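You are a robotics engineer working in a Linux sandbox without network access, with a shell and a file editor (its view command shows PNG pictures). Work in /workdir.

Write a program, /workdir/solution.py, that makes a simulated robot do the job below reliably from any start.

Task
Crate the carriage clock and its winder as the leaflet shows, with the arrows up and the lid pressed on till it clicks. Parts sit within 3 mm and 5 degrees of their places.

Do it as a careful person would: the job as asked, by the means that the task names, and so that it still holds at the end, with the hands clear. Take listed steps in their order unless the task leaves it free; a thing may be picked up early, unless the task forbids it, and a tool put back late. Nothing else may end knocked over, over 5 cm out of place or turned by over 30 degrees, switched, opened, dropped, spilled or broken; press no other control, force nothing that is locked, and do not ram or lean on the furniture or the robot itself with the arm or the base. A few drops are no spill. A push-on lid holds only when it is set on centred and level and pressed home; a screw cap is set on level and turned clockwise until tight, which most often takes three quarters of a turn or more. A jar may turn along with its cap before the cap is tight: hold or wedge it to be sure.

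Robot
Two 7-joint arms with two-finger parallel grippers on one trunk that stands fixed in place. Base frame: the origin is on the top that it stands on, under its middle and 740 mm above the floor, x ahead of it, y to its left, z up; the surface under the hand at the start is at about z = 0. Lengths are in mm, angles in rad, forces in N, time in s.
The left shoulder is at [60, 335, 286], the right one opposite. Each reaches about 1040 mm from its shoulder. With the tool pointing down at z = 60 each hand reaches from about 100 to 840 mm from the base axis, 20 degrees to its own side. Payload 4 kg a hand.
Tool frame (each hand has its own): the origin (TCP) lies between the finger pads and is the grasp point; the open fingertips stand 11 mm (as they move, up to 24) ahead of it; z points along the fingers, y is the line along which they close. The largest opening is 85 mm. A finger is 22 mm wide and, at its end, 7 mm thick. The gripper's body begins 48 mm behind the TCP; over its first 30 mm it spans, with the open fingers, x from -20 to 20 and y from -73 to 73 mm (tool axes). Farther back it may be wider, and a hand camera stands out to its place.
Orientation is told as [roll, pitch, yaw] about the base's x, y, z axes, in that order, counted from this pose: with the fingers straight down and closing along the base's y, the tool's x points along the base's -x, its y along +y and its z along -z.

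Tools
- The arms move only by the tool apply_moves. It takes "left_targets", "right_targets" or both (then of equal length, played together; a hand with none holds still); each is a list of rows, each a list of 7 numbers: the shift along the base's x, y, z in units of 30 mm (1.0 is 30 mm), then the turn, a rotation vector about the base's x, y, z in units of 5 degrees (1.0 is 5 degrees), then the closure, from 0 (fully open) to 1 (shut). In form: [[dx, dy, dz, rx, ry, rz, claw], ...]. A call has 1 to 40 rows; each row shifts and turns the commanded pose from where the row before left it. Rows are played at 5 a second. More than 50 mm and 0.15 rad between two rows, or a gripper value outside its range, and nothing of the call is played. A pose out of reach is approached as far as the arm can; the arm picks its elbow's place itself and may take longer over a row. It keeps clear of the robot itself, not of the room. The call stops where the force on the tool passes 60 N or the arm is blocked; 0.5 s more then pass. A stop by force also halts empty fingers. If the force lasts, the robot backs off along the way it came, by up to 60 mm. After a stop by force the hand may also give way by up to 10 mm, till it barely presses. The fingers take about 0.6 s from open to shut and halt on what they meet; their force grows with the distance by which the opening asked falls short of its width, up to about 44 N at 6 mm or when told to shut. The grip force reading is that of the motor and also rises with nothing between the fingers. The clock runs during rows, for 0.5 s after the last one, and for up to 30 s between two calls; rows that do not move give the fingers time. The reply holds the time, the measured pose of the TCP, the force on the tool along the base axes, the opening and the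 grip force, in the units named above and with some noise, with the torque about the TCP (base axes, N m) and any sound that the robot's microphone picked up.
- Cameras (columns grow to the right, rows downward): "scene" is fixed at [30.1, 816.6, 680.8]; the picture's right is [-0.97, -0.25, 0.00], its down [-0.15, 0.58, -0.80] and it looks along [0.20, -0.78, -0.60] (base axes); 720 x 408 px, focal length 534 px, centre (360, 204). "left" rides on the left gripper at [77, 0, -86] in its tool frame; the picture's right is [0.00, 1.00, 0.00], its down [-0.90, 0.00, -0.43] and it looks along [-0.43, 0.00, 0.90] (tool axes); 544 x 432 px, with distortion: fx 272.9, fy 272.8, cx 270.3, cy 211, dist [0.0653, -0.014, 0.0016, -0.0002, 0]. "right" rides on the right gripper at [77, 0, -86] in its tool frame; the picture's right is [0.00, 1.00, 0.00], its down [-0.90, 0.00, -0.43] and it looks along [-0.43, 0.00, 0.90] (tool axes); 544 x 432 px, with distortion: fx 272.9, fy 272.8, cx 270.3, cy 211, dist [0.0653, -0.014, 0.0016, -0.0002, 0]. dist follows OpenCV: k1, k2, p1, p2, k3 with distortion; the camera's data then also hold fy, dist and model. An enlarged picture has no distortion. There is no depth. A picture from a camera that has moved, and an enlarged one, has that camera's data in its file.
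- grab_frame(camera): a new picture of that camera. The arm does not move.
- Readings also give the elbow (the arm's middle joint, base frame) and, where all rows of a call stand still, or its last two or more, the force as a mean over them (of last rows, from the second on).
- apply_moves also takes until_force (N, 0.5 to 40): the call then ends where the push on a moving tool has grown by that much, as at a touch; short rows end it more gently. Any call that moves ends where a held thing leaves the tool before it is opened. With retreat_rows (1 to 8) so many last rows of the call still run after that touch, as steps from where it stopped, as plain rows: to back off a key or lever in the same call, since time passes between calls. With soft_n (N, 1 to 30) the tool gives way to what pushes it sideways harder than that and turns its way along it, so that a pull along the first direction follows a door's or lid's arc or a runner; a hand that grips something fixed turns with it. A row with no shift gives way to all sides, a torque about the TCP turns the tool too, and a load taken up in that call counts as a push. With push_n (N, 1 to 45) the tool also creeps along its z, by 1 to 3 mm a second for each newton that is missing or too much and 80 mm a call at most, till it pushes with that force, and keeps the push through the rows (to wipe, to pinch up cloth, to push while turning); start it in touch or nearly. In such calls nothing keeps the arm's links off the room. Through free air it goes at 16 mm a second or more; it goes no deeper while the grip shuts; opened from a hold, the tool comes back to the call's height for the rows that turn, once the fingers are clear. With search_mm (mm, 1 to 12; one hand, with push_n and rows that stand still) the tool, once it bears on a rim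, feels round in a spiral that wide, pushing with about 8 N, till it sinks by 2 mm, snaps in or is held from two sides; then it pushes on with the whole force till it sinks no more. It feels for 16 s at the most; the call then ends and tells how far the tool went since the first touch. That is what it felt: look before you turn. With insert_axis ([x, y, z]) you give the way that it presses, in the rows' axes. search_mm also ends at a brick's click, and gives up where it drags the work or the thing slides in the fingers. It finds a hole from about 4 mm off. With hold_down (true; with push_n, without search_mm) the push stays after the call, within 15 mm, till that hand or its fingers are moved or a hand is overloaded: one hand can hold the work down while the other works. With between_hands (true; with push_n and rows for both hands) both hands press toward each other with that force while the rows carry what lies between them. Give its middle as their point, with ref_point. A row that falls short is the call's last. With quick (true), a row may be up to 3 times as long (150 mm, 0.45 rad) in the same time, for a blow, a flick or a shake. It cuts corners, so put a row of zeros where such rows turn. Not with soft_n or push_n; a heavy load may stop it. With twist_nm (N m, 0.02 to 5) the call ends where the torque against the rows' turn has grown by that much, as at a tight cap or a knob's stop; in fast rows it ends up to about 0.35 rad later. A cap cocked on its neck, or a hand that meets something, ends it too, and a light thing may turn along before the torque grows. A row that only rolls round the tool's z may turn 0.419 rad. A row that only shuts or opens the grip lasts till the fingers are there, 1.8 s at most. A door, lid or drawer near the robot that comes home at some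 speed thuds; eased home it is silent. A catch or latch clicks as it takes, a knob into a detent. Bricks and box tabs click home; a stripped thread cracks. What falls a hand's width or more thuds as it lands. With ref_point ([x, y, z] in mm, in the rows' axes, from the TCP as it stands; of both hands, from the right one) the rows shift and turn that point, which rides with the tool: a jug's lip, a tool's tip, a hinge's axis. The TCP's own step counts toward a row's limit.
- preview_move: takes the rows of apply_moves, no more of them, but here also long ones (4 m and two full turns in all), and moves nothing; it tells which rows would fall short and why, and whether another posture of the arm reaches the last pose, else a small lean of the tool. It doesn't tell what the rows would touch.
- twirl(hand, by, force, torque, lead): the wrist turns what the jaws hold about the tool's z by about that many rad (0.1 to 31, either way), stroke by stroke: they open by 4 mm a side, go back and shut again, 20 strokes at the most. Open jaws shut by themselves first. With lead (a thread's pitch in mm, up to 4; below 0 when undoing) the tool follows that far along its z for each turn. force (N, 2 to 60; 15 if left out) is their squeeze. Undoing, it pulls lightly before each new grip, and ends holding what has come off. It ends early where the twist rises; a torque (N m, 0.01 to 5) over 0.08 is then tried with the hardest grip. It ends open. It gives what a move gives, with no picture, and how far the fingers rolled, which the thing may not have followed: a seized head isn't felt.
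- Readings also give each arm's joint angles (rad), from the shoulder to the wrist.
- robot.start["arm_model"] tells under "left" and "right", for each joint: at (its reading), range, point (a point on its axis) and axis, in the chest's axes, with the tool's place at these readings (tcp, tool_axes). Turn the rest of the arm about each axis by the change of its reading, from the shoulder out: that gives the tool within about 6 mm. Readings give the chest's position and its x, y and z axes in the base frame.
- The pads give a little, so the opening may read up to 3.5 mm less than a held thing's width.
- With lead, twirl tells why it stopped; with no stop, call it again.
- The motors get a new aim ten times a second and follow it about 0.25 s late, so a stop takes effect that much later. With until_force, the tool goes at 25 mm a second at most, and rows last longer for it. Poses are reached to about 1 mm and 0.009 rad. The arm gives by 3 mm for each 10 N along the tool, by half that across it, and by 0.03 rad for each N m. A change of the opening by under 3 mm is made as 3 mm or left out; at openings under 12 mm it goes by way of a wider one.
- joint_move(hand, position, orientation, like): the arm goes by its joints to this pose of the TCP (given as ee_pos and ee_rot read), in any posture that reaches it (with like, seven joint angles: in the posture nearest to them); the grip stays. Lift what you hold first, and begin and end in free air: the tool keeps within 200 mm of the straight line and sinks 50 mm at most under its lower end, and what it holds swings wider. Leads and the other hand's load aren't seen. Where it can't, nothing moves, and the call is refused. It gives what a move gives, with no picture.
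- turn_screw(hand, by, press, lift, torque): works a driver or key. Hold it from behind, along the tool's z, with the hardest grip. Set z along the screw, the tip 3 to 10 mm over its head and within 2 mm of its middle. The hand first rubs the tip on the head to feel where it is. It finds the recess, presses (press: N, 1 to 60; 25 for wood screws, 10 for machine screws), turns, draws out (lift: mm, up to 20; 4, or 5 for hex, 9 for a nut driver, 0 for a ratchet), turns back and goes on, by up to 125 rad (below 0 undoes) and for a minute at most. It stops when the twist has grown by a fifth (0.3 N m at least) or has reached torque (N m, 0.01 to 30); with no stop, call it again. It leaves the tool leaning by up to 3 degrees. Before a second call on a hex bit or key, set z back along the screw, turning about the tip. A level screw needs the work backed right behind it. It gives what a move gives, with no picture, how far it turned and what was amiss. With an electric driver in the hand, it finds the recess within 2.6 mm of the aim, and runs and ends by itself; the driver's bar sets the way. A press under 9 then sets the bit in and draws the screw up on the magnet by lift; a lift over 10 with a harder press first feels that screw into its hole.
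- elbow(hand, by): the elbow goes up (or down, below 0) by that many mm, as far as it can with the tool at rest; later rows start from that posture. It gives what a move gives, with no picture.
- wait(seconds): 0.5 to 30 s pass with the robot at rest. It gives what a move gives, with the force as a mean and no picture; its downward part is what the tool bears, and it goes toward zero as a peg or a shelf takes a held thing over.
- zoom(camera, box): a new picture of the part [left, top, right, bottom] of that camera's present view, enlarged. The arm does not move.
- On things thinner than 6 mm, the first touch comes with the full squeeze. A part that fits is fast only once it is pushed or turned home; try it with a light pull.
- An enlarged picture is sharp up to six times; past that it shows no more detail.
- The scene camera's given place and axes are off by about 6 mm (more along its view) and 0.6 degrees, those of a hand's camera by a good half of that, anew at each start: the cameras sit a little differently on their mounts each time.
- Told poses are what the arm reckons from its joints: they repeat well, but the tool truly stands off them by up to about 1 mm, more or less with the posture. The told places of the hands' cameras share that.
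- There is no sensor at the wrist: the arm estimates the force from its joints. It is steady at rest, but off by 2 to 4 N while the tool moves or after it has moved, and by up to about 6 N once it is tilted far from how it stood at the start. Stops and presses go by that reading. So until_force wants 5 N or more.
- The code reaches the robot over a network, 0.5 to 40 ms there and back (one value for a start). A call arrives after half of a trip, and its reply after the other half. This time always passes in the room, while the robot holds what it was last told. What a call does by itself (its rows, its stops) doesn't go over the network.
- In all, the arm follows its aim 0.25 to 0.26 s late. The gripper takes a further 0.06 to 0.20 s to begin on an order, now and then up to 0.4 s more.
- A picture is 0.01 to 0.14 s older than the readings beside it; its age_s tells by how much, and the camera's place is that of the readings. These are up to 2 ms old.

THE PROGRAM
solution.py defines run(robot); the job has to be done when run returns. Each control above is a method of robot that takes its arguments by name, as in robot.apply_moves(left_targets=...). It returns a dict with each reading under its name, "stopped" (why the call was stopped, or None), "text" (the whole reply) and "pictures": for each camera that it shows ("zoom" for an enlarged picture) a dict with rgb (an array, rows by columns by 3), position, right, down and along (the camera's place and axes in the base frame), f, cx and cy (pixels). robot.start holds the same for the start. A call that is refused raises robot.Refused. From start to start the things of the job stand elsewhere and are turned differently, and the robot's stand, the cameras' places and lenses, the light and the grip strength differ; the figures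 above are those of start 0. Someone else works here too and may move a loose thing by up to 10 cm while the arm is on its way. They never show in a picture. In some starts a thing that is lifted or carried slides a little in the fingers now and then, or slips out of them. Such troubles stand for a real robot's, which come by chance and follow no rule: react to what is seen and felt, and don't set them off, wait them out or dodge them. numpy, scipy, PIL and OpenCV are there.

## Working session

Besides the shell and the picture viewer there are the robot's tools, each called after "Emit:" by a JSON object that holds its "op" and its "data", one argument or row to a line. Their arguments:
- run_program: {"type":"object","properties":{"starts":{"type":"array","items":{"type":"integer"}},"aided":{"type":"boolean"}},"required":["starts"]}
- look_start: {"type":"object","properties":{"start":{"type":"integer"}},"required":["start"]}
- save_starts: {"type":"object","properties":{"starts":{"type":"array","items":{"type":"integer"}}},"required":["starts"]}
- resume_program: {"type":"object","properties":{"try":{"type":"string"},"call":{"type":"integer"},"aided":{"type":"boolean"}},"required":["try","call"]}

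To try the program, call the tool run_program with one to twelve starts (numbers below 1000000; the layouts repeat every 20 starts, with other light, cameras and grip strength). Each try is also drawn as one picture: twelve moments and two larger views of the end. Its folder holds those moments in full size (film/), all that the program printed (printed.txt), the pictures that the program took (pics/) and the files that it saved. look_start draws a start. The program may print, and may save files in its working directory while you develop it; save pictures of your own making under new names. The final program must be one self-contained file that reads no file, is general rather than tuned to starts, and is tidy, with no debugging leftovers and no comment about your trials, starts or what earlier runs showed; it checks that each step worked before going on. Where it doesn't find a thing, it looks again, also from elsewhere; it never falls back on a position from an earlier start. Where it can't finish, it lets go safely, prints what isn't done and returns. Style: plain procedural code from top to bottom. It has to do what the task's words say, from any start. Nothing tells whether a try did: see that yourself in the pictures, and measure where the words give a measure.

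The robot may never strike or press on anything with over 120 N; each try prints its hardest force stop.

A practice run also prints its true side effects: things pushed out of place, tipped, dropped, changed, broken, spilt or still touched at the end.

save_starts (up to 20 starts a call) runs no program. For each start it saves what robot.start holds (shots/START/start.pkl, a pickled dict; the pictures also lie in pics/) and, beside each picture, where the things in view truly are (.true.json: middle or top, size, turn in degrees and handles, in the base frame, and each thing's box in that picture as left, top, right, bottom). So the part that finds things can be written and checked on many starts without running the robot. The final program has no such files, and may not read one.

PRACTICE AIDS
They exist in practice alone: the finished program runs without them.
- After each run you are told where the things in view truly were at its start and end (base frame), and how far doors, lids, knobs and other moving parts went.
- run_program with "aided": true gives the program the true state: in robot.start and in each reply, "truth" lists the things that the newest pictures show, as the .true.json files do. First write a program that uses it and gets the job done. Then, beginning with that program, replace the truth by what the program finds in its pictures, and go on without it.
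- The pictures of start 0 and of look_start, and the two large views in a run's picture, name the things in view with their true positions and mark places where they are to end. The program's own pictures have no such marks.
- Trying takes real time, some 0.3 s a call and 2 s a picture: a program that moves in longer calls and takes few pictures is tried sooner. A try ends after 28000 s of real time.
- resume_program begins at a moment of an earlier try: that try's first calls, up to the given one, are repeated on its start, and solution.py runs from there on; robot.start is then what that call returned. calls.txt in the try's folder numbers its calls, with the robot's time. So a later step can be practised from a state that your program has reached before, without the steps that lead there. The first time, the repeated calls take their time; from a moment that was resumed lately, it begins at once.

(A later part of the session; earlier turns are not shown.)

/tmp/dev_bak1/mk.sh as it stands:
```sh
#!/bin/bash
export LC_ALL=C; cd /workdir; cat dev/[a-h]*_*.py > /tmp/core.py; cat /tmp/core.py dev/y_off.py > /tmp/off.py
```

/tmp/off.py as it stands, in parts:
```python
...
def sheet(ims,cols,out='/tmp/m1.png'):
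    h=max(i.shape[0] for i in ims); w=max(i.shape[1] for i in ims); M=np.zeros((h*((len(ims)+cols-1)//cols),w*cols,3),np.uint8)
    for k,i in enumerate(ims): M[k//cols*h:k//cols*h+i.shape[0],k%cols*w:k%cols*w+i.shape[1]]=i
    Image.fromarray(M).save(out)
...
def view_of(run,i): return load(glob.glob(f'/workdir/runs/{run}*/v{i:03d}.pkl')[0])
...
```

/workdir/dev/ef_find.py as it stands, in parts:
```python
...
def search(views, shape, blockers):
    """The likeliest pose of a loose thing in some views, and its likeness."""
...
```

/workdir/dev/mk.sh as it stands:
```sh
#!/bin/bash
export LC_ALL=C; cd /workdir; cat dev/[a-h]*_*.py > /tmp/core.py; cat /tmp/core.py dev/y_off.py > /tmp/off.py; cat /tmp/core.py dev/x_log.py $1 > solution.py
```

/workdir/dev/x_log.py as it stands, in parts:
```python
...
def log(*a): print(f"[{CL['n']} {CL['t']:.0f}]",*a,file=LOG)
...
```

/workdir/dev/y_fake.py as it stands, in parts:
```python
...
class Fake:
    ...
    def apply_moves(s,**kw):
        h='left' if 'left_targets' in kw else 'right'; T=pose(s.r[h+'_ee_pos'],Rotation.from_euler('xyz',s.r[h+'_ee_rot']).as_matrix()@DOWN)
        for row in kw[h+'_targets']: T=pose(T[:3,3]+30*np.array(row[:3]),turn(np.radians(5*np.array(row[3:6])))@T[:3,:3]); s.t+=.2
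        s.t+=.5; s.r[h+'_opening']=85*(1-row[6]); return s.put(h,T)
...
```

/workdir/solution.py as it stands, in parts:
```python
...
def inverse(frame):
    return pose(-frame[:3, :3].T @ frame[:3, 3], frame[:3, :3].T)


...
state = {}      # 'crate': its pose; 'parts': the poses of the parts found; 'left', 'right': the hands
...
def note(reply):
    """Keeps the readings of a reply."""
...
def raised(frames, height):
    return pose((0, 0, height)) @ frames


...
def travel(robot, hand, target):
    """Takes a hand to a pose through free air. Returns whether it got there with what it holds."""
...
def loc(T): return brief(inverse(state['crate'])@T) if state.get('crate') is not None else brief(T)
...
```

```bash
cd /workdir && grep -H "left the tool" runs/*/log.txt | sed 's/  */ /g' | cut -c1-170; echo; grep -H "heard" runs/*/log.txt | grep -v "push_n" | sed 's/  */ /g' | cut -c1-200 | head -20; ls runs | wc -l; ls runs/036_start67 | grep -v "^v[0-9]"; df -h /workdir | tail -1
```

```text
runs/015_start40/log.txt:[38 66] apply r [-211.7 5.3 44.7] F [-0.2, -2.1, 0.7] o 49.7 STOP ['stopped in row 1 (right hand): the held thing left the tool; the commanded po
runs/018_start40/log.txt:[40 69] apply r [-211. 4.9 43.2] F [-1.4, -4.2, 1.9] o 49.3 STOP ['stopped in row 1 (right hand): the held thing left the tool; the commanded pos
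runs/022_start40/log.txt:[227 307] apply l [ 22.6 -133.4 37.3] F [2.2, -0.5, 2.3] o 49.7 STOP ['stopped in row 1 (left hand): the held thing left the tool; the commanded 
runs/024_start40/log.txt:[43 73] apply r [-209.6 4.8 43.2] F [-0.9, -1.9, 1.6] o 49.3 STOP ['stopped in row 1 (right hand): the held thing left the tool; the commanded po
runs/024_start40/log.txt:[218 288] apply l [ 10. -118.8 37.6] F [0.9, -0.5, 1.1] o 49.3 STOP ['stopped in row 1 (left hand): the held thing left the tool; the commanded p
runs/024_start49/log.txt:[215 283] apply r [ -1.3 0. 153.4] F [0.1, 0.1, 1.3] o 48.8 {'until_force': 8} STOP ['stopped in row 5 (right hand): the held thing left the tool
runs/025_start40/log.txt:[161 244] apply l [ 22.7 -134. 37.6] F [0.4, -0.3, 2.4] o 49.7 STOP ['stopped in row 1 (left hand): the held thing left the tool; the commanded p
runs/025_start40/log.txt:[162 245] apply l [ 22.1 -133.9 68.5] F [1.7, -0.7, -0.1] o 49.3 STOP ['stopped in row 5 (left hand): the held thing left the tool; the commanded
runs/025_start40/log.txt:[183 279] apply l [ 22.3 -134.8 37.4] F [0.8, -0.8, 0.5] o 50.0 STOP ['stopped in row 1 (left hand): the held thing left the tool; the commanded 
runs/025_start40/log.txt:[184 280] apply l [ 21.9 -134.8 63.8] F [0.5, -0.8, 0.1] o 47.9 STOP ['stopped in row 4 (left hand): the held thing left the tool; the commanded 
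runs/025_start42/log.txt:[45 74] joint l [-167.6 -17.3 105.8] F [0.0, -0.5, 0.7] o 47.2 STOP ['stopped (left hand): the held thing left the tool; the commanded pose is no
runs/025_start49/log.txt:[148 226] apply r [ 46.3 -154. 51.9] F [-0.2, 0.4, -0.7] o 51.6 STOP ['stopped in row 3 (right hand): the held thing left the tool; the commanded
runs/025_start49/log.txt:[149 228] apply r [ 46.1 -154. 39.4] F [0.6, 0.2, 1.2] o 46.8 {'until_force': 8} STOP ['stopped in row 4 (right hand): the held thing left the to
runs/025_start49/log.txt:[173 258] apply r [ 46.4 -155.5 37.7] F [1.4, 0.2, 1.6] o 49.6 STOP ['stopped in row 1 (right hand): the held thing left the tool; the commanded 
runs/026_start49/log.txt:[22 246] apply r [ 46.4 -152.6 37.5] F [1.2, -1.1, 0.0] o 56.8 STOP ['stopped in row 1 (right hand): the held thing left the tool; the commanded 
runs/026_start49/log.txt:[46 280] apply r [ 45. -152.3 37.9] F [1.4, -0.4, 1.6] o 55.2 STOP ['stopped in row 12 (right hand): the held thing left the tool; the commanded 
runs/026_start49/log.txt:[70 310] apply r [ 43.6 -151.7 37.1] F [0.6, 0.3, 1.1] o 53.2 STOP ['stopped in row 1 (right hand): the held thing left the tool; the commanded p
runs/031_start46/log.txt:[40 74] apply r [-156.5 21.5 59.2] F [0.9, -0.4, 1.7] o 24.9 STOP ['stopped in row 1 (right hand): the held thing left the tool; the commanded po
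runs/031_start46/log.txt:[42 76] joint r [-134.6 23.1 85. ] F [0.3, -1.1, 5.0] o 22.0 STOP ['stopped (right hand): the held thing left the tool; the commanded pose is now
runs/031_start46/log.txt:[65 106] apply r [-147.1 22.2 58.5] F [0.1, -1.2, -0.3] o 24.0 STOP ['stopped in row 1 (right hand): the held thing left the tool; the commanded 
runs/031_start46/log.txt:[67 108] joint r [-141.4 22.4 67.6] F [0.6, -0.6, 3.5] o 22.9 STOP ['stopped (right hand): the held thing left the tool; the commanded pose is no
runs/031_start46/log.txt:[104 176] apply r [-145.9 22.8 53. ] F [-0.2, -2.5, 2.2] o 24.9 STOP ['stopped in row 1 (right hand): the held thing left the tool; the commanded
runs/031_start46/log.txt:[157 236] apply r [-15.5 -0. 85.8] F [0.8, -2.0, 4.2] o 52.4 {'until_force': 8} STOP ['stopped in row 9 (right hand): the held thing left the too
runs/031_start47/log.txt:[65 105] apply r [-263.1 27.1 96.7] F [0.8, -1.1, -1.6] o 22.4 STOP ['stopped in row 6 (right hand): the held thing left the tool; the commanded 
runs/031_start47/log.txt:[90 138] apply r [-177.6 42.3 97.2] F [0.2, -1.5, -1.6] o 22.8 STOP ['stopped in row 6 (right hand): the held thing left the tool; the commanded 
runs/031_start51/log.txt:[39 59] apply r [-27.2 142.4 77. ] F [-2.1, -1.9, -0.3] o 22.4 STOP ['stopped in row 4 (right hand): the held thing left the tool; the commanded 
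runs/031_start51/log.txt:[99 136] apply r [-21. 104.9 83.5] F [-0.6, 0.0, 0.1] o 21.9 STOP ['stopped in row 5 (right hand): the held thing left the tool; the commanded po
runs/031_start51/log.txt:[128 182] apply l [-18.2 105.5 92.1] F [-1.0, -0.5, -0.7] o 22.4 STOP ['stopped in row 6 (left hand): the held thing left the tool; the commanded
runs/031_start51/log.txt:[151 220] apply l [-16.8 103.7 61.5] F [-0.3, 0.4, 0.0] o 24.3 STOP ['stopped in row 2 (left hand): the held thing left the tool; the commanded p
runs/031_start51/log.txt:[153 221] joint l [ 1.1 76.8 107.3] F [-0.3, 0.4, -0.9] o 22.7 STOP ['stopped (left hand): the held thing left the tool; the commanded pose is no
runs/034_start41/log.txt:[148 215] apply l [-175.8 -175.3 34.2] F [-0.5, 0.0, 2.0] o 53.2 STOP ['stopped in row 1 (left hand): the held thing left the tool; the commanded
runs/034_start59/log.txt:[366 497] apply l [210.5 113.4 159.1] F [1.8, 0.6, 1.1] o 0.0 STOP ['stopped in row 6 (left hand): the held thing left the tool; the commanded po
runs/035_start50/log.txt:[56 100] apply l [32.3 -1.4 94.1] F [-0.2, -0.8, 2.6] o 54.0 {'until_force': 8} STOP ['stopped in row 10 (left hand): the held thing left the too
runs/035_start55/log.txt:[62 96] apply l [-31.4 0.4 94.6] F [-0.5, -0.7, 3.6] o 54.3 {'until_force': 8} STOP ['stopped in row 6 (left hand): the held thing left the tool;
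runs/036_start69/log.txt:[169 278] apply r [ 47.5 -152.8 37.1] F [-1.3, -2.2, 0.3] o 54.8 STOP ['stopped in row 1 (right hand): the held thing left the tool; the commande

84
calls.txt
film
film.png
fits.pkl
log.txt
pics
printed.txt
solution.py
/dev/vda        252G  4.7G   77G   6% /
```

```bash
cd /workdir && python - <<'E'
import re,glob
for f in sorted(glob.glob('runs/03[0-9]*/log.txt')+glob.glob('runs/02[5-9]*/log.txt')):
    name=None;out=[]
    for l in open(f):
        m=re.search(r'plan (.*?) n ',l)
        if m: name=m.group(1)
        m=re.search(r'see_load .* d \[\s*([\d.]+)\s+([\d.]+)\s*\]',l)
        if m and (float(m.group(1))>3.5 or 'UNSEEN' in l): out.append(f"{name}@{l.split()[0][1:]}:{m.group(1)}{'U' if 'UNSEEN' in l else ''}")
    if out: print(f.split('/')[1],' '.join(out)[:220])
E
```

```text
025_start42 foam bed@47:6.17 near panel@754:5.48 near panel@776:4.37 near panel@776:5.3 near panel@787:6.62 near panel@798:5.42 near panel@801:3.93 near panel@801:27.99 near panel@805:4.86
025_start49 foam cap@175:6.69 foam cap@298:3.64 foam cap@298:4.08
026_start49 None@13:6.91
030_start42 left panel@399:7.1 lid@496:3.6
031_start46 foam bed@41:9.2 foam bed@43:0.U foam bed@66:10.6 foam bed@68:9.1 foam bed@71:0.U foam bed@109:13.7 clock@391:5.6
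031_start47 foam bed@40:0.U foam bed@66:0.U foam bed@91:0.U foam bed@124:8.7
031_start51 foam bed@40:0.U foam bed@77:0.U foam bed@100:30.6 foam bed@103:0.U foam bed@129:0.U foam bed@152:14. foam bed@154:14.
034_start41 left panel@388:7.4
035_start48 clock@106:6. far panel@323:4.8 near panel@354:6.4 near panel@369:0.U near panel@373:0.U near panel@375:25.4
035_start50 foam bed@53:8.9
035_start55 foam bed@56:5.3 foam bed@63:5.4 clock@128:5.2
035_start58 foam bed@67:6.4 near panel@427:4.3 right panel@527:0.U right panel@531:7.8
035_start64 post 1@177:9.7 post 1@179:4.2 far panel@311:4.
```

```bash
cd /workdir && cat > /tmp/drop.py <<'E'

import os
DROP={'foam bed','winder','clock','foam cap','post 1','post 3','near panel','left panel','lid'}
def _drop(robot,hand):
    arm=state[hand]; name=arm['load']; DROP.discard(name); c=arm['closure']
    log('DROP',name,loc(state['parts'][name]))
    z=[0,0,0,0,0,0]
    note(robot.apply_moves(**{hand+'_targets':[z+[max(0.,1-(arm['width']+7)/85)]]}))
    note(robot.apply_moves(**{hand+'_targets':[z+[c]]}))
    CL['res'].append('!')
def mode(robot): return 'lift' if int(robot.start['pictures']['scene']['rgb'].sum())%5<3 else 'carry'
_sl=see_load
def see_load(robot,hand,*a):
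    if mode(robot)=='lift' and state[hand]['load'] in DROP: _drop(robot,hand)
    return _sl(robot,hand,*a)
_br=bring
def bring(robot,hand,frame):
    arm=state[hand]
    if mode(robot)=='carry' and arm['load'] in DROP:
        P=state['parts'][arm['load']]; mid=P.copy(); mid[:3,3]=0.62*P[:3,3]+0.38*frame[:3,3]
        for up in (0,25,50,80):
            if travel(robot,hand,raised(mid,up)@inverse(arm['grip'])): break
        _drop(robot,hand)
    return _br(robot,hand,frame)
_install=install
def install(robot,name):
    if name=='foam bed': CL['res'].append(mode(robot))
    if not _install(robot,name): CL['res'].append('GAVEUP-'+name)
    return True
E
bash dev/mk.sh /tmp/drop.py && python -c "import ast;ast.parse(open('solution.py').read())"
```

```text
(no output)
```

Emit:
{"op": "run_program", "data": {
  "starts": [80,82,83,85,88,92,93,96],
  "aided": true
}}

```text
start 80: the program ran to its end; ended at 981 s after 711 calls; force stops 0; side effects: none; picture: runs/037_start80/film.png
truly, at the start (base frame, mm): foam bed middle [290.0, 240.0, 29.0], turned -90.0 degrees; carriage clock middle [430.0, 413.0, 50.0], turned 91.0 degrees; clock winder middle [200.0, 375.0, 43.0], turned -90.0 degrees; foam cap middle [152.0, 8.0, 26.0], turned 36.0 degrees; corner post middle [385.0, 200.0, 78.0], turned -90.0 degrees; corner post middle [385.0, 265.0, 78.0], turned -90.0 degrees; corner post middle [385.0, 330.0, 78.0], turned -90.0 degrees; corner post middle [385.0, 395.0, 78.0], turned -90.0 degrees; long panel middle [400.0, -180.0, 61.0], turned -90.0 degrees; short panel middle [400.0, -325.0, 61.0], turned -90.0 degrees; long panel middle [345.0, -180.0, 61.0], turned -90.0 degrees; short panel middle [345.0, -325.0, 61.0], turned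 -90.0 degrees; crate lid middle [225.0, -333.0, 31.0], turned -139.0 degrees; crate base middle [285.0, 30.0, 37.0], turned -90.0 degrees; crate job board middle [285.0, 30.0, 15.0], turned -90.0 degrees; crate leaflet middle [561.0, 32.0, 133.0], turned -92.0 degrees
truly, at the end (base frame, mm): foam bed middle [285.0, 31.0, 69.0], turned -90.0 degrees; carriage clock middle [285.0, 30.0, 100.0], turned -90.0 degrees; corner post middle [328.0, -42.0, 90.0], turned -89.0 degrees; corner post middle [328.0, 102.0, 90.0], turned -90.0 degrees; corner post middle [242.0, -42.0, 90.0], turned -91.0 degrees; corner post middle [242.0, 102.0, 90.0], turned -180.0 degrees; long panel middle [242.0, 29.0, 101.0], turned -90.0 degrees; short panel middle [286.0, -43.0, 101.0], turned 0.0 degrees; long panel middle [328.0, 30.0, 101.0], turned -90.0 degrees; crate lid middle [285.0, 30.0, 158.0], turned -90.0 degrees; orange t-shirt middle [271.0, -570.0, 32.0], its own corners (two of the hem, then the upper outer ends) [[186.0, -585.0, 2.0], [263.0, -567.0, 1.0], [319.0, -669.0, 1.0], [214.0, -497.0, 1.0]], the middle of its top edge [361.0, -598.0, 2.0], 20% lying open; towel middle [272.0, 686.0, 21.0], its own corners [[236.0, 659.0, 3.0], [321.0, 581.0, 3.0], [300.0, 843.0, 5.0], [138.0, 687.0, 4.0]], 30% lying open
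The clock is crated and the lid is on.
lift ! bed:l bed:a bed:l bed:p ! winder:l winder:p ! clock:l clock:p ! cap:l cap:p ! p1:l p1:p p2:p ! p3:l p3:p p4:p far:p ! near:l near:p ! left:l left:p right:p ! lid:l lid:p t 981 pics 230 cpu 40

start 82: the program ran to its end; ended at 1134 s after 798 calls; force stops 0; side effects: none; picture: runs/037_start82/film.png
truly, at the start (base frame, mm): foam bed middle [346.0, 306.0, 29.0], turned 126.0 degrees; carriage clock middle [485.0, 382.0, 50.0], turned -100.0 degrees; clock winder middle [250.0, 425.0, 43.0], turned -90.0 degrees; foam cap middle [197.0, 155.0, 26.0], turned 99.0 degrees; corner post middle [435.0, 250.0, 78.0], turned -90.0 degrees; corner post middle [435.0, 315.0, 78.0], turned -90.0 degrees; corner post middle [435.0, 380.0, 78.0], turned -90.0 degrees; corner post middle [435.0, 445.0, 78.0], turned -90.0 degrees; long panel middle [450.0, -130.0, 61.0], turned -90.0 degrees; short panel middle [450.0, -275.0, 61.0], turned -90.0 degrees; long panel middle [395.0, -130.0, 61.0], turned -90.0 degrees; short panel middle [395.0, -275.0, 61.0], turned -90.0 degrees; crate lid middle [239.0, -223.0, 31.0], turned -136.0 degrees; crate base middle [335.0, 80.0, 37.0], turned -90.0 degrees; crate job board middle [335.0, 80.0, 15.0], turned -90.0 degrees; crate leaflet middle [615.0, 80.0, 133.0], turned -90.0 degrees
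truly, at the end (base frame, mm): foam bed middle [336.0, 80.0, 69.0], turned -90.0 degrees; carriage clock middle [336.0, 80.0, 100.0], turned -89.0 degrees; corner post middle [378.0, 8.0, 90.0], turned -90.0 degrees; corner post middle [378.0, 152.0, 90.0], turned -90.0 degrees; corner post middle [435.0, 371.0, 78.0], turned -90.0 degrees; corner post middle [292.0, 152.0, 90.0], turned 180.0 degrees; long panel middle [292.0, 77.0, 101.0], turned -90.0 degrees; crate lid middle [335.0, 80.0, 158.0], turned -90.0 degrees; orange t-shirt middle [321.0, -521.0, 32.0], its own corners (two of the hem, then the upper outer ends) [[236.0, -535.0, 2.0], [313.0, -517.0, 1.0], [369.0, -619.0, 1.0], [264.0, -447.0, 1.0]], the middle of its top edge [411.0, -549.0, 2.0], 20% lying open; towel middle [322.0, 736.0, 21.0], its own corners [[286.0, 709.0, 3.0], [372.0, 631.0, 3.0], [351.0, 892.0, 5.0], [188.0, 737.0, 4.0]], 30% lying open
The clock is crated and the lid is on.
lift ! bed:l bed:p ! winder:l winder:p clock:a ! clock:l clock:l clock:l clock:p ! cap:l cap:p ! p1:l p1:p p2:p ! p3:l GAVEUP-post 3 p4:p far:p ! near:l near:p ! left:l left:p right:p ! lid:l lid:p t 1134 pics 253 cpu 73

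start 83: the program ran to its end; ended at 970 s after 723 calls; force stops 0; side effects: none; picture: runs/037_start83/film.png
truly, at the start (base frame, mm): foam bed middle [340.0, 240.0, 29.0], turned -90.0 degrees; carriage clock middle [551.0, 387.0, 20.0], turned -100.0 degrees; clock winder middle [250.0, 375.0, 43.0], turned -90.0 degrees; foam cap middle [164.0, 136.0, 22.0], turned -169.0 degrees; corner post middle [435.0, 200.0, 78.0], turned -90.0 degrees; corner post middle [435.0, 265.0, 78.0], turned -90.0 degrees; corner post middle [435.0, 330.0, 78.0], turned -90.0 degrees; corner post middle [435.0, 395.0, 78.0], turned -90.0 degrees; long panel middle [450.0, -180.0, 61.0], turned -90.0 degrees; short panel middle [450.0, -325.0, 61.0], turned -90.0 degrees; long panel middle [395.0, -180.0, 61.0], turned -90.0 degrees; short panel middle [395.0, -325.0, 61.0], turned -90.0 degrees; crate lid middle [278.0, -278.0, 31.0], turned 165.0 degrees; crate leaflet middle [616.0, -52.0, 133.0], turned -90.0 degrees; crate base middle [335.0, 30.0, 37.0], turned -90.0 degrees; crate job board middle [335.0, 30.0, 15.0], turned -90.0 degrees
truly, at the end (base frame, mm): foam bed middle [335.0, 30.0, 69.0], turned -90.0 degrees; carriage clock middle [335.0, 30.0, 100.0], turned -90.0 degrees; clock winder middle [336.0, -17.0, 89.0], turned -90.0 degrees; foam cap middle [335.0, 31.0, 135.0], turned 90.0 degrees; corner post middle [378.0, -42.0, 90.0], turned -90.0 degrees; corner post middle [378.0, 102.0, 90.0], turned -90.0 degrees; corner post middle [292.0, -42.0, 90.0], turned 180.0 degrees; corner post middle [292.0, 102.0, 90.0], turned 180.0 degrees; long panel middle [293.0, 29.0, 101.0], turned -90.0 degrees; short panel middle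 [335.0, -42.0, 101.0], turned 0.0 degrees; long panel middle [378.0, 29.0, 101.0], turned -90.0 degrees; crate lid middle [335.0, 30.0, 158.0], turned -90.0 degrees; orange t-shirt middle [321.0, -570.0, 32.0], its own corners (two of the hem, then the upper outer ends) [[236.0, -585.0, 2.0], [313.0, -567.0, 1.0], [369.0, -669.0, 1.0], [264.0, -497.0, 1.0]], the middle of its top edge [411.0, -598.0, 2.0], 20% lying open; towel middle [322.0, 686.0, 21.0], its own corners [[286.0, 659.0, 3.0], [371.0, 581.0, 3.0], [350.0, 843.0, 5.0], [188.0, 687.0, 4.0]], 30% lying open
The clock is crated and the lid is on.
lift ! bed:l bed:p ! winder:l winder:p ! clock:l clock:l clock:l clock:p ! cap:p ! p1:l p1:p p2:p ! p3:l p3:p p4:p far:p ! near:l near:p ! left:l left:p right:p ! lid:l lid:p t 970 pics 222 cpu 48

start 85: the program ran to its end; ended at 1560 s after 933 calls; force stops 0; side effects: none; picture: runs/037_start85/film.png
truly, at the start (base frame, mm): foam bed middle [273.0, 256.0, 29.0], turned 50.0 degrees; carriage clock middle [329.0, 538.0, 20.0], turned -13.0 degrees; clock winder middle [200.0, 375.0, 43.0], turned -90.0 degrees; foam cap middle [95.0, 165.0, 20.0], turned 128.0 degrees; corner post middle [385.0, 200.0, 78.0], turned -90.0 degrees; corner post middle [385.0, 265.0, 78.0], turned -90.0 degrees; corner post middle [385.0, 330.0, 78.0], turned -90.0 degrees; corner post middle [385.0, 395.0, 78.0], turned -90.0 degrees; long panel middle [400.0, -180.0, 61.0], turned -90.0 degrees; short panel middle [400.0, -325.0, 61.0], turned -90.0 degrees; long panel middle [345.0, -180.0, 61.0], turned -90.0 degrees; short panel middle [345.0, -325.0, 61.0], turned -90.0 degrees; crate lid middle [214.0, -331.0, 31.0], turned -64.0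 degrees; crate base middle [285.0, 30.0, 37.0], turned -90.0 degrees; crate job board middle [285.0, 30.0, 15.0], turned -90.0 degrees; crate leaflet middle [556.0, 32.0, 133.0], turned -91.0 degrees
truly, at the end (base frame, mm): foam bed middle [285.0, 29.0, 69.0], turned -90.0 degrees; clock winder middle [205.0, 237.0, 17.0], turned -116.0 degrees; corner post middle [419.0, 107.0, 33.0], turned -91.0 degrees; corner post middle [328.0, 102.0, 90.0], turned -90.0 degrees; corner post middle [242.0, -42.0, 90.0], turned -90.0 degrees; corner post middle [242.0, 102.0, 90.0], turned 180.0 degrees; long panel middle [260.0, -119.0, 39.0], turned -79.0 degrees; long panel middle [329.0, 29.0, 101.0], turned -89.0 degrees; crate lid middle [285.0, 30.0, 158.0], turned -90.0 degrees; orange t-shirt middle [271.0, -571.0, 32.0], its own corners (two of the hem, then the upper outer ends) [[186.0, -585.0, 2.0], [263.0, -567.0, 1.0], [319.0, -669.0, 1.0], [214.0, -497.0, 1.0]], the middle of its top edge [361.0, -599.0, 2.0], 20% lying open; towel middle [273.0, 686.0, 21.0], its own corners [[236.0, 659.0, 3.0], [322.0, 582.0, 3.0], [301.0, 842.0, 5.0], [138.0, 687.0, 4.0]], 30% lying open
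The clock is crated and the lid is on.
carry ! bed:l bed:p ! winder:l winder:s winder:s winder:s winder:s winder:s winder:s winder:s winder:s winder:s GAVEUP-winder ! clock:l clock:l clock:l clock:s clock:l clock:l clock:p ! cap:l cap:p ! p1:l p1:s p1:s p1:s p1:s p1:s p1:s p1:s p1:s p1:s GAVEUP-post 1 p2:p ! p3:l p3:p p4:p far:p ! near:l GAVEUP-near panel ! left:l GAVEUP-left panel right:p ! lid:l lid:p t 1560 pics 307 cpu 171

start 88: the program ran to its end; ended at 2077 s after 1336 calls; force stops 0; side effects: none; picture: runs/037_start88/film.png
truly, at the start (base frame, mm): foam bed middle [329.0, 259.0, 29.0], turned 93.0 degrees; carriage clock middle [307.0, 450.0, 50.0], turned 103.0 degrees; clock winder middle [250.0, 425.0, 43.0], turned -90.0 degrees; foam cap middle [169.0, 233.0, 23.0], turned -146.0 degrees; corner post middle [435.0, 250.0, 78.0], turned -90.0 degrees; corner post middle [435.0, 315.0, 78.0], turned -90.0 degrees; corner post middle [435.0, 380.0, 78.0], turned -90.0 degrees; corner post middle [435.0, 445.0, 78.0], turned -90.0 degrees; long panel middle [450.0, -130.0, 61.0], turned -90.0 degrees; short panel middle [450.0, -275.0, 61.0], turned -90.0 degrees; long panel middle [395.0, -130.0, 61.0], turned -90.0 degrees; short panel middle [395.0, -275.0, 61.0], turned -90.0 degrees; crate lid middle [219.0, -193.0, 31.0], turned -174.0 degrees; crate leaflet middle [614.0, 4.0, 133.0], turned -90.0 degrees; crate base middle [335.0, 80.0, 37.0], turned -90.0 degrees; crate job board middle [335.0, 80.0, 15.0], turned -90.0 degrees
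truly, at the end (base frame, mm): foam bed middle [251.0, 182.0, 47.0], turned 83.0 degrees; carriage clock middle [307.0, 450.0, 50.0], turned 103.0 degrees; clock winder middle [250.0, 425.0, 43.0], turned -90.0 degrees; foam cap middle [171.0, 200.0, 42.0], turned 171.0 degrees; corner post middle [469.0, 158.0, 25.0], turned -90.0 degrees; corner post middle [378.0, 152.0, 90.0], turned -90.0 degrees; corner post middle [292.0, 8.0, 90.0], turned -90.0 degrees; corner post middle [292.0, 152.0, 90.0], turned -90.0 degrees; long panel middle [292.0, 79.0, 101.0], turned -90.0 degrees; long panel middle [377.0, 81.0, 101.0], turned -91.0 degrees; short panel middle [335.0, 152.0, 101.0], turned 0.0 degrees; crate lid middle [335.0, 80.0, 158.0], turned -90.0 degrees; orange t-shirt middle [321.0, -520.0, 32.0], its own corners (two of the hem, then the upper outer ends) [[236.0, -535.0, 2.0], [313.0, -517.0, 1.0], [369.0, -619.0, 1.0], [264.0, -447.0, 1.0]], the middle of its top edge [411.0, -548.0, 2.0], 20% lying open; towel middle [322.0, 736.0, 21.0], its own corners [[286.0, 709.0, 3.0], [371.0, 631.0, 3.0], [350.0, 893.0, 5.0], [188.0, 737.0, 4.0]], 30% lying open
The clock is crated and the lid is on.
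carry ! bed:l GAVEUP-foam bed winder:s winder:s winder:s winder:s winder:s winder:s winder:s winder:s winder:s winder:s GAVEUP-winder clock:s clock:s clock:s clock:s clock:s clock:s clock:s clock:s clock:s clock:s GAVEUP-clock ! cap:l GAVEUP-foam cap ! p1:l p1:s p1:s p1:s p1:s p1:s p1:s p1:s p1:s p1:s GAVEUP-post 1 p2:p ! p3:l p3:p p4:l p4:l p4:l p4:p far:p ! near:l near:l near:p ! left:l left:p right:p ! lid:l lid:p t 2077 pics 621 cpu 157

start 92: the program ran to its end; ended at 4086 s after 2662 calls; force stops 0; side effects: none; picture: runs/037_start92/film.png
truly, at the start (base frame, mm): foam bed middle [329.0, 155.0, 29.0], turned 150.0 degrees; carriage clock middle [389.0, 397.0, 50.0], turned 5.0 degrees; clock winder middle [250.0, 325.0, 43.0], turned -90.0 degrees; foam cap middle [184.0, 188.0, 26.0], turned 16.0 degrees; corner post middle [435.0, 150.0, 78.0], turned -90.0 degrees; corner post middle [435.0, 215.0, 78.0], turned -90.0 degrees; corner post middle [435.0, 280.0, 78.0], turned -90.0 degrees; corner post middle [435.0, 345.0, 78.0], turned -90.0 degrees; long panel middle [450.0, -230.0, 61.0], turned -90.0 degrees; short panel middle [450.0, -375.0, 61.0], turned -90.0 degrees; long panel middle [395.0, -230.0, 61.0], turned -90.0 degrees; short panel middle [395.0, -375.0, 61.0], turned -90.0 degrees; crate lid middle [268.0, -306.0, 31.0], turned -168.0 degrees; crate leaflet middle [615.0, -20.0, 133.0], turned -90.0 degrees; crate base middle [335.0, -20.0, 37.0], turned -90.0 degrees; crate job board middle [335.0, -20.0, 15.0], turned -90.0 degrees
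truly, at the end (base frame, mm): foam bed middle [218.0, 15.0, 47.0], turned 178.0 degrees; carriage clock middle [389.0, 397.0, 50.0], turned 5.0 degrees; clock winder middle [250.0, 325.0, 43.0], turned -90.0 degrees; foam cap middle [184.0, 188.0, 26.0], turned 16.0 degrees; corner post middle [468.0, 58.0, 24.0], turned -90.0 degrees; corner post middle [378.0, 52.0, 90.0], turned -90.0 degrees; corner post middle [292.0, -91.0, 90.0], turned 180.0 degrees; corner post middle [293.0, 52.0, 90.0], turned 180.0 degrees; long panel middle [292.0, -19.0, 101.0], turned 90.0 degrees; short panel middle [338.0, -93.0, 101.0], turned 178.0 degrees; long panel middle [376.0, -21.0, 101.0], turned -92.0 degrees; short panel middle [414.0, -199.0, 31.0], turned -87.0 degrees; crate lid middle [335.0, -20.0, 158.0], turned -90.0 degrees; orange t-shirt middle [321.0, -621.0, 32.0], its own corners (two of the hem, then the upper outer ends) [[236.0, -635.0, 2.0], [313.0, -617.0, 1.0], [369.0, -719.0, 1.0], [264.0, -547.0, 1.0]], the middle of its top edge [411.0, -649.0, 2.0], 20% lying open; towel middle [322.0, 636.0, 21.0], its own corners [[286.0, 609.0, 3.0], [372.0, 531.0, 3.0], [351.0, 792.0, 5.0], [188.0, 637.0, 4.0]], 30% lying open
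The clock is crated and the lid is on.
carry ! bed:l GAVEUP-foam bed winder:s winder:s winder:s winder:s winder:s winder:s winder:s winder:s winder:s winder:s GAVEUP-winder clock:s clock:s clock:s clock:s clock:s clock:s clock:s clock:s clock:s clock:s GAVEUP-clock cap:s cap:s cap:s cap:s cap:s cap:s cap:s cap:s cap:s cap:s GAVEUP-foam cap ! p1:l p1:s p1:s p1:s p1:s p1:s p1:s p1:s p1:s p1:s GAVEUP-post 1 p2:l GAVEUP-post 2 ! p3:l p3:p p4:p far:p ! near:l near:a near:l near:l near:l near:p ! left:l GAVEUP-left panel right:p ! lid:l lid:l lid:p t 4086 pics 1301 cpu 244

start 93: the program ran to its end; ended at 992 s after 718 calls; force stops 0; side effects: none; picture: runs/037_start93/film.png
truly, at the start (base frame, mm): foam bed middle [459.0, 39.0, 29.0], turned 89.0 degrees; carriage clock middle [388.0, 240.0, 50.0], turned 90.0 degrees; foam cap middle [160.0, -2.0, 20.0], turned 91.0 degrees; corner post middle [435.0, 150.0, 78.0], turned -90.0 degrees; corner post middle [435.0, 215.0, 78.0], turned -90.0 degrees; corner post middle [435.0, 280.0, 78.0], turned -90.0 degrees; corner post middle [435.0, 345.0, 78.0], turned -90.0 degrees; long panel middle [450.0, -230.0, 61.0], turned -90.0 degrees; short panel middle [450.0, -375.0, 61.0], turned -90.0 degrees; long panel middle [395.0, -230.0, 61.0], turned -90.0 degrees; short panel middle [395.0, -375.0, 61.0], turned -90.0 degrees; crate lid middle [257.0, -328.0, 31.0], turned -42.0 degrees; crate leaflet middle [615.0, -20.0, 133.0], turned -90.0 degrees; crate base middle [335.0, -20.0, 37.0], turned -90.0 degrees; crate job board middle [335.0, -20.0, 15.0], turned -90.0 degrees
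truly, at the end (base frame, mm): foam bed middle [335.0, -19.0, 69.0], turned -90.0 degrees; carriage clock middle [335.0, -20.0, 100.0], turned -90.0 degrees; corner post middle [378.0, -92.0, 90.0], turned -90.0 degrees; corner post middle [378.0, 52.0, 90.0], turned -90.0 degrees; corner post middle [292.0, -92.0, 90.0], turned -180.0 degrees; corner post middle [292.0, 52.0, 90.0], turned 180.0 degrees; long panel middle [292.0, -19.0, 101.0], turned -90.0 degrees; short panel middle [335.0, -91.0, 101.0], turned 0.0 degrees; long panel middle [377.0, -20.0, 101.0], turned -90.0 degrees; crate lid middle [335.0, -20.0, 158.0], turned -90.0 degrees; orange t-shirt middle [321.0, -620.0, 32.0], its own corners (two of the hem, then the upper outer ends) [[236.0, -635.0, 2.0], [313.0, -617.0, 1.0], [369.0, -719.0, 1.0], [264.0, -547.0, 1.0]], the middle of its top edge [411.0, -648.0, 2.0], 20% lying open; towel middle [322.0, 636.0, 21.0], its own corners [[286.0, 609.0, 3.0], [371.0, 531.0, 3.0], [350.0, 793.0, 5.0], [188.0, 637.0, 4.0]], 30% lying open
The clock is crated and the lid is on.
lift ! bed:l bed:p ! winder:l winder:p ! clock:l clock:p ! cap:l cap:p ! p1:l p1:p p2:p ! p3:l p3:p p4:p far:p ! near:l near:p ! left:l left:p right:p ! lid:l lid:p t 992 pics 227 cpu 40

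start 96: the program ran to its end; ended at 4174 s after 2473 calls; force stops 0; side effects: none; picture: runs/037_start96/film.png
truly, at the start (base frame, mm): foam bed middle [314.0, 161.0, 29.0], turned -17.0 degrees; carriage clock middle [487.0, 286.0, 50.0], turned -112.0 degrees; clock winder middle [250.0, 325.0, 43.0], turned -90.0 degrees; foam cap middle [185.0, -97.0, 26.0], turned -155.0 degrees; corner post middle [435.0, 150.0, 78.0], turned -90.0 degrees; corner post middle [435.0, 215.0, 78.0], turned -90.0 degrees; corner post middle [435.0, 280.0, 78.0], turned -90.0 degrees; corner post middle [435.0, 345.0, 78.0], turned -90.0 degrees; long panel middle [450.0, -230.0, 61.0], turned -90.0 degrees; short panel middle [450.0, -375.0, 61.0], turned -90.0 degrees; long panel middle [395.0, -230.0, 61.0], turned -90.0 degrees; short panel middle [395.0, -375.0, 61.0], turned -90.0 degrees; crate lid middle [230.0, -304.0, 31.0], turned 175.0 degrees; crate leaflet middle [613.0, -1.0, 133.0], turned -90.0 degrees; crate base middle [335.0, -20.0, 37.0], turned -90.0 degrees; crate job board middle [335.0, -20.0, 15.0], turned -90.0 degrees
truly, at the end (base frame, mm): foam bed middle [254.0, 96.0, 46.0], turned 3.0 degrees; carriage clock middle [487.0, 286.0, 50.0], turned -112.0 degrees; clock winder middle [250.0, 325.0, 43.0], turned -90.0 degrees; foam cap middle [185.0, -97.0, 26.0], turned -155.0 degrees; corner post middle [469.0, 58.0, 28.0], turned -90.0 degrees; corner post middle [379.0, 51.0, 90.0], turned -90.0 degrees; corner post middle [396.0, 216.0, 24.0], turned 14.0 degrees; corner post middle [293.0, 51.0, 90.0], turned -180.0 degrees; long panel middle [311.0, -161.0, 40.0], turned -93.0 degrees; short panel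 middle [450.0, -375.0, 61.0], turned -90.0 degrees; long panel middle [379.0, -22.0, 101.0], turned -89.0 degrees; short panel middle [412.0, -191.0, 33.0], turned -81.0 degrees; crate lid middle [336.0, -21.0, 158.0], turned -90.0 degrees; orange t-shirt middle [321.0, -621.0, 32.0], its own corners (two of the hem, then the upper outer ends) [[236.0, -635.0, 2.0], [313.0, -617.0, 1.0], [369.0, -719.0, 1.0], [264.0, -547.0, 1.0]], the middle of its top edge [411.0, -649.0, 2.0], 20% lying open; towel middle [322.0, 636.0, 21.0], its own corners [[286.0, 609.0, 3.0], [372.0, 531.0, 3.0], [351.0, 792.0, 5.0], [188.0, 637.0, 4.0]], 30% lying open
The clock is crated and the lid is on.
carry ! bed:l GAVEUP-foam bed winder:s winder:s winder:s winder:s winder:s winder:s winder:s winder:s winder:s winder:s GAVEUP-winder clock:s clock:s clock:s clock:s clock:s clock:s clock:s clock:s clock:s clock:s GAVEUP-clock cap:s cap:s cap:s cap:s cap:s cap:s cap:s cap:s cap:s cap:s GAVEUP-foam cap ! p1:l p1:s p1:s p1:s p1:s p1:s p1:s p1:s p1:s p1:s GAVEUP-post 1 p2:p ! p3:l p3:s p3:s p3:s p3:s p3:s p3:s p3:s p3:s p3:s GAVEUP-post 3 p4:l p4:p far:p ! near:l near:s near:s near:s near:s near:s near:s near:s near:s near:s GAVEUP-near panel ! left:l GAVEUP-left panel right:s right:s right:s right:s right:s right:s right:s right:s right:s right:s GAVEUP-right panel ! lid:l lid:p t 4174 pics 1218 cpu 291
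```

```bash
cd /workdir; dev/lg 037_start82 "DROP post 3" 22; echo; dev/lg 037_start85 "DROP winder" 12; echo; dev/lg 037_start85 "DROP post 1" 12; echo;  dev/lg 037_start88 "DROP foam bed" 14
```

```text
[438 639] DROP post 3 [-300.79 99.9 122.39 0.23 0.11 -0.1]
[442 644] pick -> False 
[442 644] move_part post 3 ==> lost 
[446 652] refit #151 inspect v[132, 133] UNSEEN sup [0.22, 0.37, 0.49, 0.52] n 458 d [0 0.] [-299.9 99.4 76.9 0.4 0 0.] 
[446 652] inspect -> False 
[452 660] search (20, 20, 119) v[134, 135] 0.00 [-570.29 64.5 9.91 90.95 -4.63 6.58] 1.0s
[452 660] inspect -> False 1.2s
[455 664] search (20, 20, 119) v[136] 0.08 [-607.19 -20.12 12.19 88.94 11.3 -52.46] 
[457 667] search (20, 20, 119) v[137] 0.17 [-282.58 109.65 74.61 8.63 1.63 0.91] 
[459 669] search (20, 20, 119) v[138] 0.00 [-166.84 155.25 34.78 98.18 10.47 -76.] 
[461 673] search (20, 20, 119) v[139] 0.00 [-132.92 178.84 60.55 7.22 -1.21 -75.69] 
[463 676] search (20, 20, 119) v[140] 0.00 [-699.3 1.06 17.17 84.82 8.14 7.45] 
[465 680] search (20, 20, 119) v[141] 0.00 [150.18 -602.99 12.42 85.64 -9.16 3.07] 
[467 683] search (20, 20, 119) v[142] 0.00 [-75.07 179.36 61.08 0.89 12.7 96.48] 
[469 686] search (20, 20, 119) v[143] 0.00 [-273.3 -159.79 25.62 90.78 -3.57 -89.79] 
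[471 690] search (20, 20, 119) v[144] 0.00 [-110.23 140.29 35.19 101.73 2.52 -86.77] 
[473 693] search (20, 20, 119) v[145] 0.00 [167.5 -420.01 17.31 95.42 14.08 79.55] 
[475 696] search (20, 20, 119) v[146] -0.00 [190.19 46.21 77.12 -0.21 5.8 -6.46] 
[481 707] search (20, 20, 119) v[147, 148] 0.07 [-290.46 99.24 77.24 -0.36 9 -0.37] 1.1s
[481 707] inspect -> False 1.3s
[483 710] search (20, 20, 119) v[149] 0.00 [-570 -23.4 60.25 3.35 -5.53 -2.94] 
[485 712] search (20, 20, 119) v[150] 0.13 [-279.9 111.72 74.54 10.5 -0.29 -1.39] 

[118 226] DROP winder [-195.41 -53.99 101.72 -0.41 -0.29 -0.02]
[124 232] move_part winder ==> lost 
[128 239] refit #25 inspect v[38, 39] UNSEEN sup [0.13, 0.21, 0.29, 0.32] n 233 d [0 0.] [47.7 -1.1 126.2 0.3 0.2 0.] 
[128 239] inspect -> False 
[132 247] search (24, 7, 50) v[40, 41] 0.21 [-208.43 -79.92 17.71 89.45 0.62 -27.68] 
[132 247] inspect -> False 
[134 250] search (24, 7, 50) v[42] 0.00 [30.75 -285.1 0 0 0 90.02] 
[136 253] search (24, 7, 50) v[43] 0.32 [-206.72 -79.48 20.28 94.88 4.29 -26.52] 
[138 255] search (24, 7, 50) v[44] 0.44 [-208.22 -80.29 20.92 80.68 4.42 -25.01] 
[142 270] search (24, 7, 50) v[45, 46] 0.42 [-207.61 -80.02 18.42 91.99 5.12 -25.76] 
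[142 270] inspect -> True 
[142 270] plan winder n 0 final False 

[430 755] DROP post 1 [-76.72 78.01 123.39 0.28 -0.22 0.41]
[435 761] move_part post 1 ==> lost 
[441 769] refit #161 inspect v[135, 136] UNSEEN sup [0.15, 0.25, 0.33, 0.38] n 550 d [0 0.] [73.9 42.5 130.2 0.3 -0.5 0.5] 
[441 769] inspect -> False 
[446 779] search (20, 20, 119) v[137, 138] 0.23 [-74.04 130.96 30.41 97.24 -2.72 -0.61] 1.2s
[446 779] inspect -> False 1.4s
[449 784] search (20, 20, 119) v[139] 0.40 [-72.88 131.23 32.79 80.8 -1.22 178.71] 
[455 796] search (20, 20, 119) v[140, 141] 0.36 [-74.96 133.39 33.42 78.91 2.68 179.07] 1.4s
[455 796] inspect -> True 1.7s
[455 796] plan post 1 n 0 final False 
[455 796] move_part post 1 ==> stuck 
[459 806] refit #166 inspect v[142, 143] sup [0.73, 0.94] n 486 d [2.9 3.] [-75.1 134.2 30.6 81.2 0.8 178.9] 

[46 81] DROP foam bed [-109.6 -3.05 81.2 -0.16 0.27 -177.07]
[49 84] joint r [-108.6 -2.9 95.7] F [-0.2, 0.8, -0.2] o 54.0 STOP ['stopped (right hand): the held thing left the tool; the commanded pose is now the measured one']
[49 84] travel FAILED 
[50 84] refit #7 see_load v[16] UNSEEN sup [0.11, 0.24, 0.31, 0.58] n 173 d [0 0.] [-108.6 -3 80.7 -0 0.3 -179.2] 
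[52 86] move_part foam bed ==> lost 
[52 86] travel FAILED 
[52 86] travel FAILED 
[52 86] travel FAILED 
[52 86] travel FAILED 
[52 86] travel FAILED 
[52 86] travel FAILED 
[52 86] travel FAILED 
[52 86] travel FAILED 1.1s
[52 86] travel FAILED 1.0s
```

```bash
cd /workdir && cat > /tmp/t1.py <<'E'
exec(open('/tmp/off.py').read())
L=[('037_start82',132),('037_start82',147),('037_start85',45),('037_start85',140),('037_start88',16),('037_start88',17)]
ims=[cv2.resize(np.clip(view_of(r,i)['rgb'],0,255).astype(np.uint8),(408,324)) for r,i in L]
sheet(ims,3)
E
python /tmp/t1.py; for s in 88 92 96; do dev/lg 037_start$s "DROP foam bed" 200 | grep -v "travel FAILED" | head -12; echo; done
```

```text
[46 81] DROP foam bed [-109.6 -3.05 81.2 -0.16 0.27 -177.07]
[49 84] joint r [-108.6 -2.9 95.7] F [-0.2, 0.8, -0.2] o 54.0 STOP ['stopped (right hand): the held thing left the tool; the commanded pose is now the measured one']
[50 84] refit #7 see_load v[16] UNSEEN sup [0.11, 0.24, 0.31, 0.58] n 173 d [0 0.] [-108.6 -3 80.7 -0 0.3 -179.2] 
[52 86] move_part foam bed ==> lost 
[53 86] REFUSED joint_move it found no way there; nothing moved
[53 86] inspect -> False 25.1s
[55 114] search (118, 58, 30) v[17] 0.39 [-114.77 -2.54 39.95 0.2 -10.85 0.77] 
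[57 115] search (118, 58, 30) v[18] 0.37 [-114.69 -2.1 34.01 2.73 1.36 0.67] 
[59 117] search (118, 58, 30) v[19] 0.32 [-115.39 -3 39.43 3.21 -11.54 -0.65] 
[61 120] search (118, 58, 30) v[20] 0.39 [-114.91 -4.55 41.07 1.6 -13.09 -0.52] 
[63 122] search (118, 58, 30) v[21] 0.36 [-115.23 -3.36 33.22 -2.85 1.32 1.37] 
[65 125] search (118, 58, 30) v[22] 0.54 [-116.18 -3.9 43.61 -2.07 -12.64 0.19] 

[41 84] DROP foam bed [-107.95 -3.21 79.49 -0.26 -0.15 -120.61]
[45 98] refit #13 see_load v[16] UNSEEN sup [0.14, 0.25, 0.22, 0.55] n 179 d [0 0.] [-0.6 0.2 92.8 0.2 -0.1 0.3] 
[47 99] move_part foam bed ==> lost 
[52 104] search (118, 58, 30) v[17, 18] 0.00 [-38.04 180.54 30.01 5.5 8.61 174.27] 
[52 104] inspect -> False 
[54 106] search (118, 58, 30) v[19] 0.00 [-110.9 67.79 38.82 10.35 -3.6 27.02] 
[56 109] search (118, 58, 30) v[20] 0.00 [-107.28 56.44 35.55 1.9 -6.85 30.6] 
[58 111] search (118, 58, 30) v[21] 0.00 [-96.59 56.99 43.24 -2.17 -11.29 42.54] 
[60 114] search (118, 58, 30) v[22] 0.00 [-81.78 -179.54 29.44 1.16 -0.68 -0.12] 
[62 119] search (118, 58, 30) v[23] 0.44 [-100.37 54.36 46.01 -0.8 -16.22 42.42] 
[66 128] search (118, 58, 30) v[24, 25] 0.00 [-96.63 43.57 46.74 -2.43 -13.66 27.5] 
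[66 128] inspect -> False 

[39 59] DROP foam bed [-111.57 -11.46 78.45 -0.14 -0.07 73.48]
[43 65] refit #14 see_load v[17] UNSEEN sup [0.29, 0.39, 0.55, 0.54] n 171 d [0 0.] [0.1 1 91.8 -0.2 -0.1 0.2] 
[45 67] move_part foam bed ==> lost 
[50 78] search (118, 58, 30) v[18, 19] 0.00 [-159.92 2.22 30.31 3.11 1.27 -102.51] 
[50 78] inspect -> False 1.0s
[53 81] search (118, 58, 30) v[20] 0.27 [-156.72 2.15 39.22 -6.69 -5.66 -100.71] 
[55 84] search (118, 58, 30) v[21] 0.23 [-105.22 -7.56 38.1 -1.3 5.52 78.88] 
[57 86] search (118, 58, 30) v[22] 0.00 [-139.52 175.34 37.31 -10.54 2.5 178.69] 
[59 88] search (118, 58, 30) v[23] 0.00 [-140.54 7.08 35.23 -7.57 -3.79 76.63] 
[61 91] search (118, 58, 30) v[24] 0.24 [609.76 -44.93 18.8 1.5 2.8 -69.99] 
[63 94] search (118, 58, 30) v[25] 0.00 [-131.3 -1.95 46.14 5.84 10.32 -106.6] 
[66 98] search (118, 58, 30) v[26] 0.16 [588.77 -11.56 17.59 -1.94 -2.5 154.4] 
```

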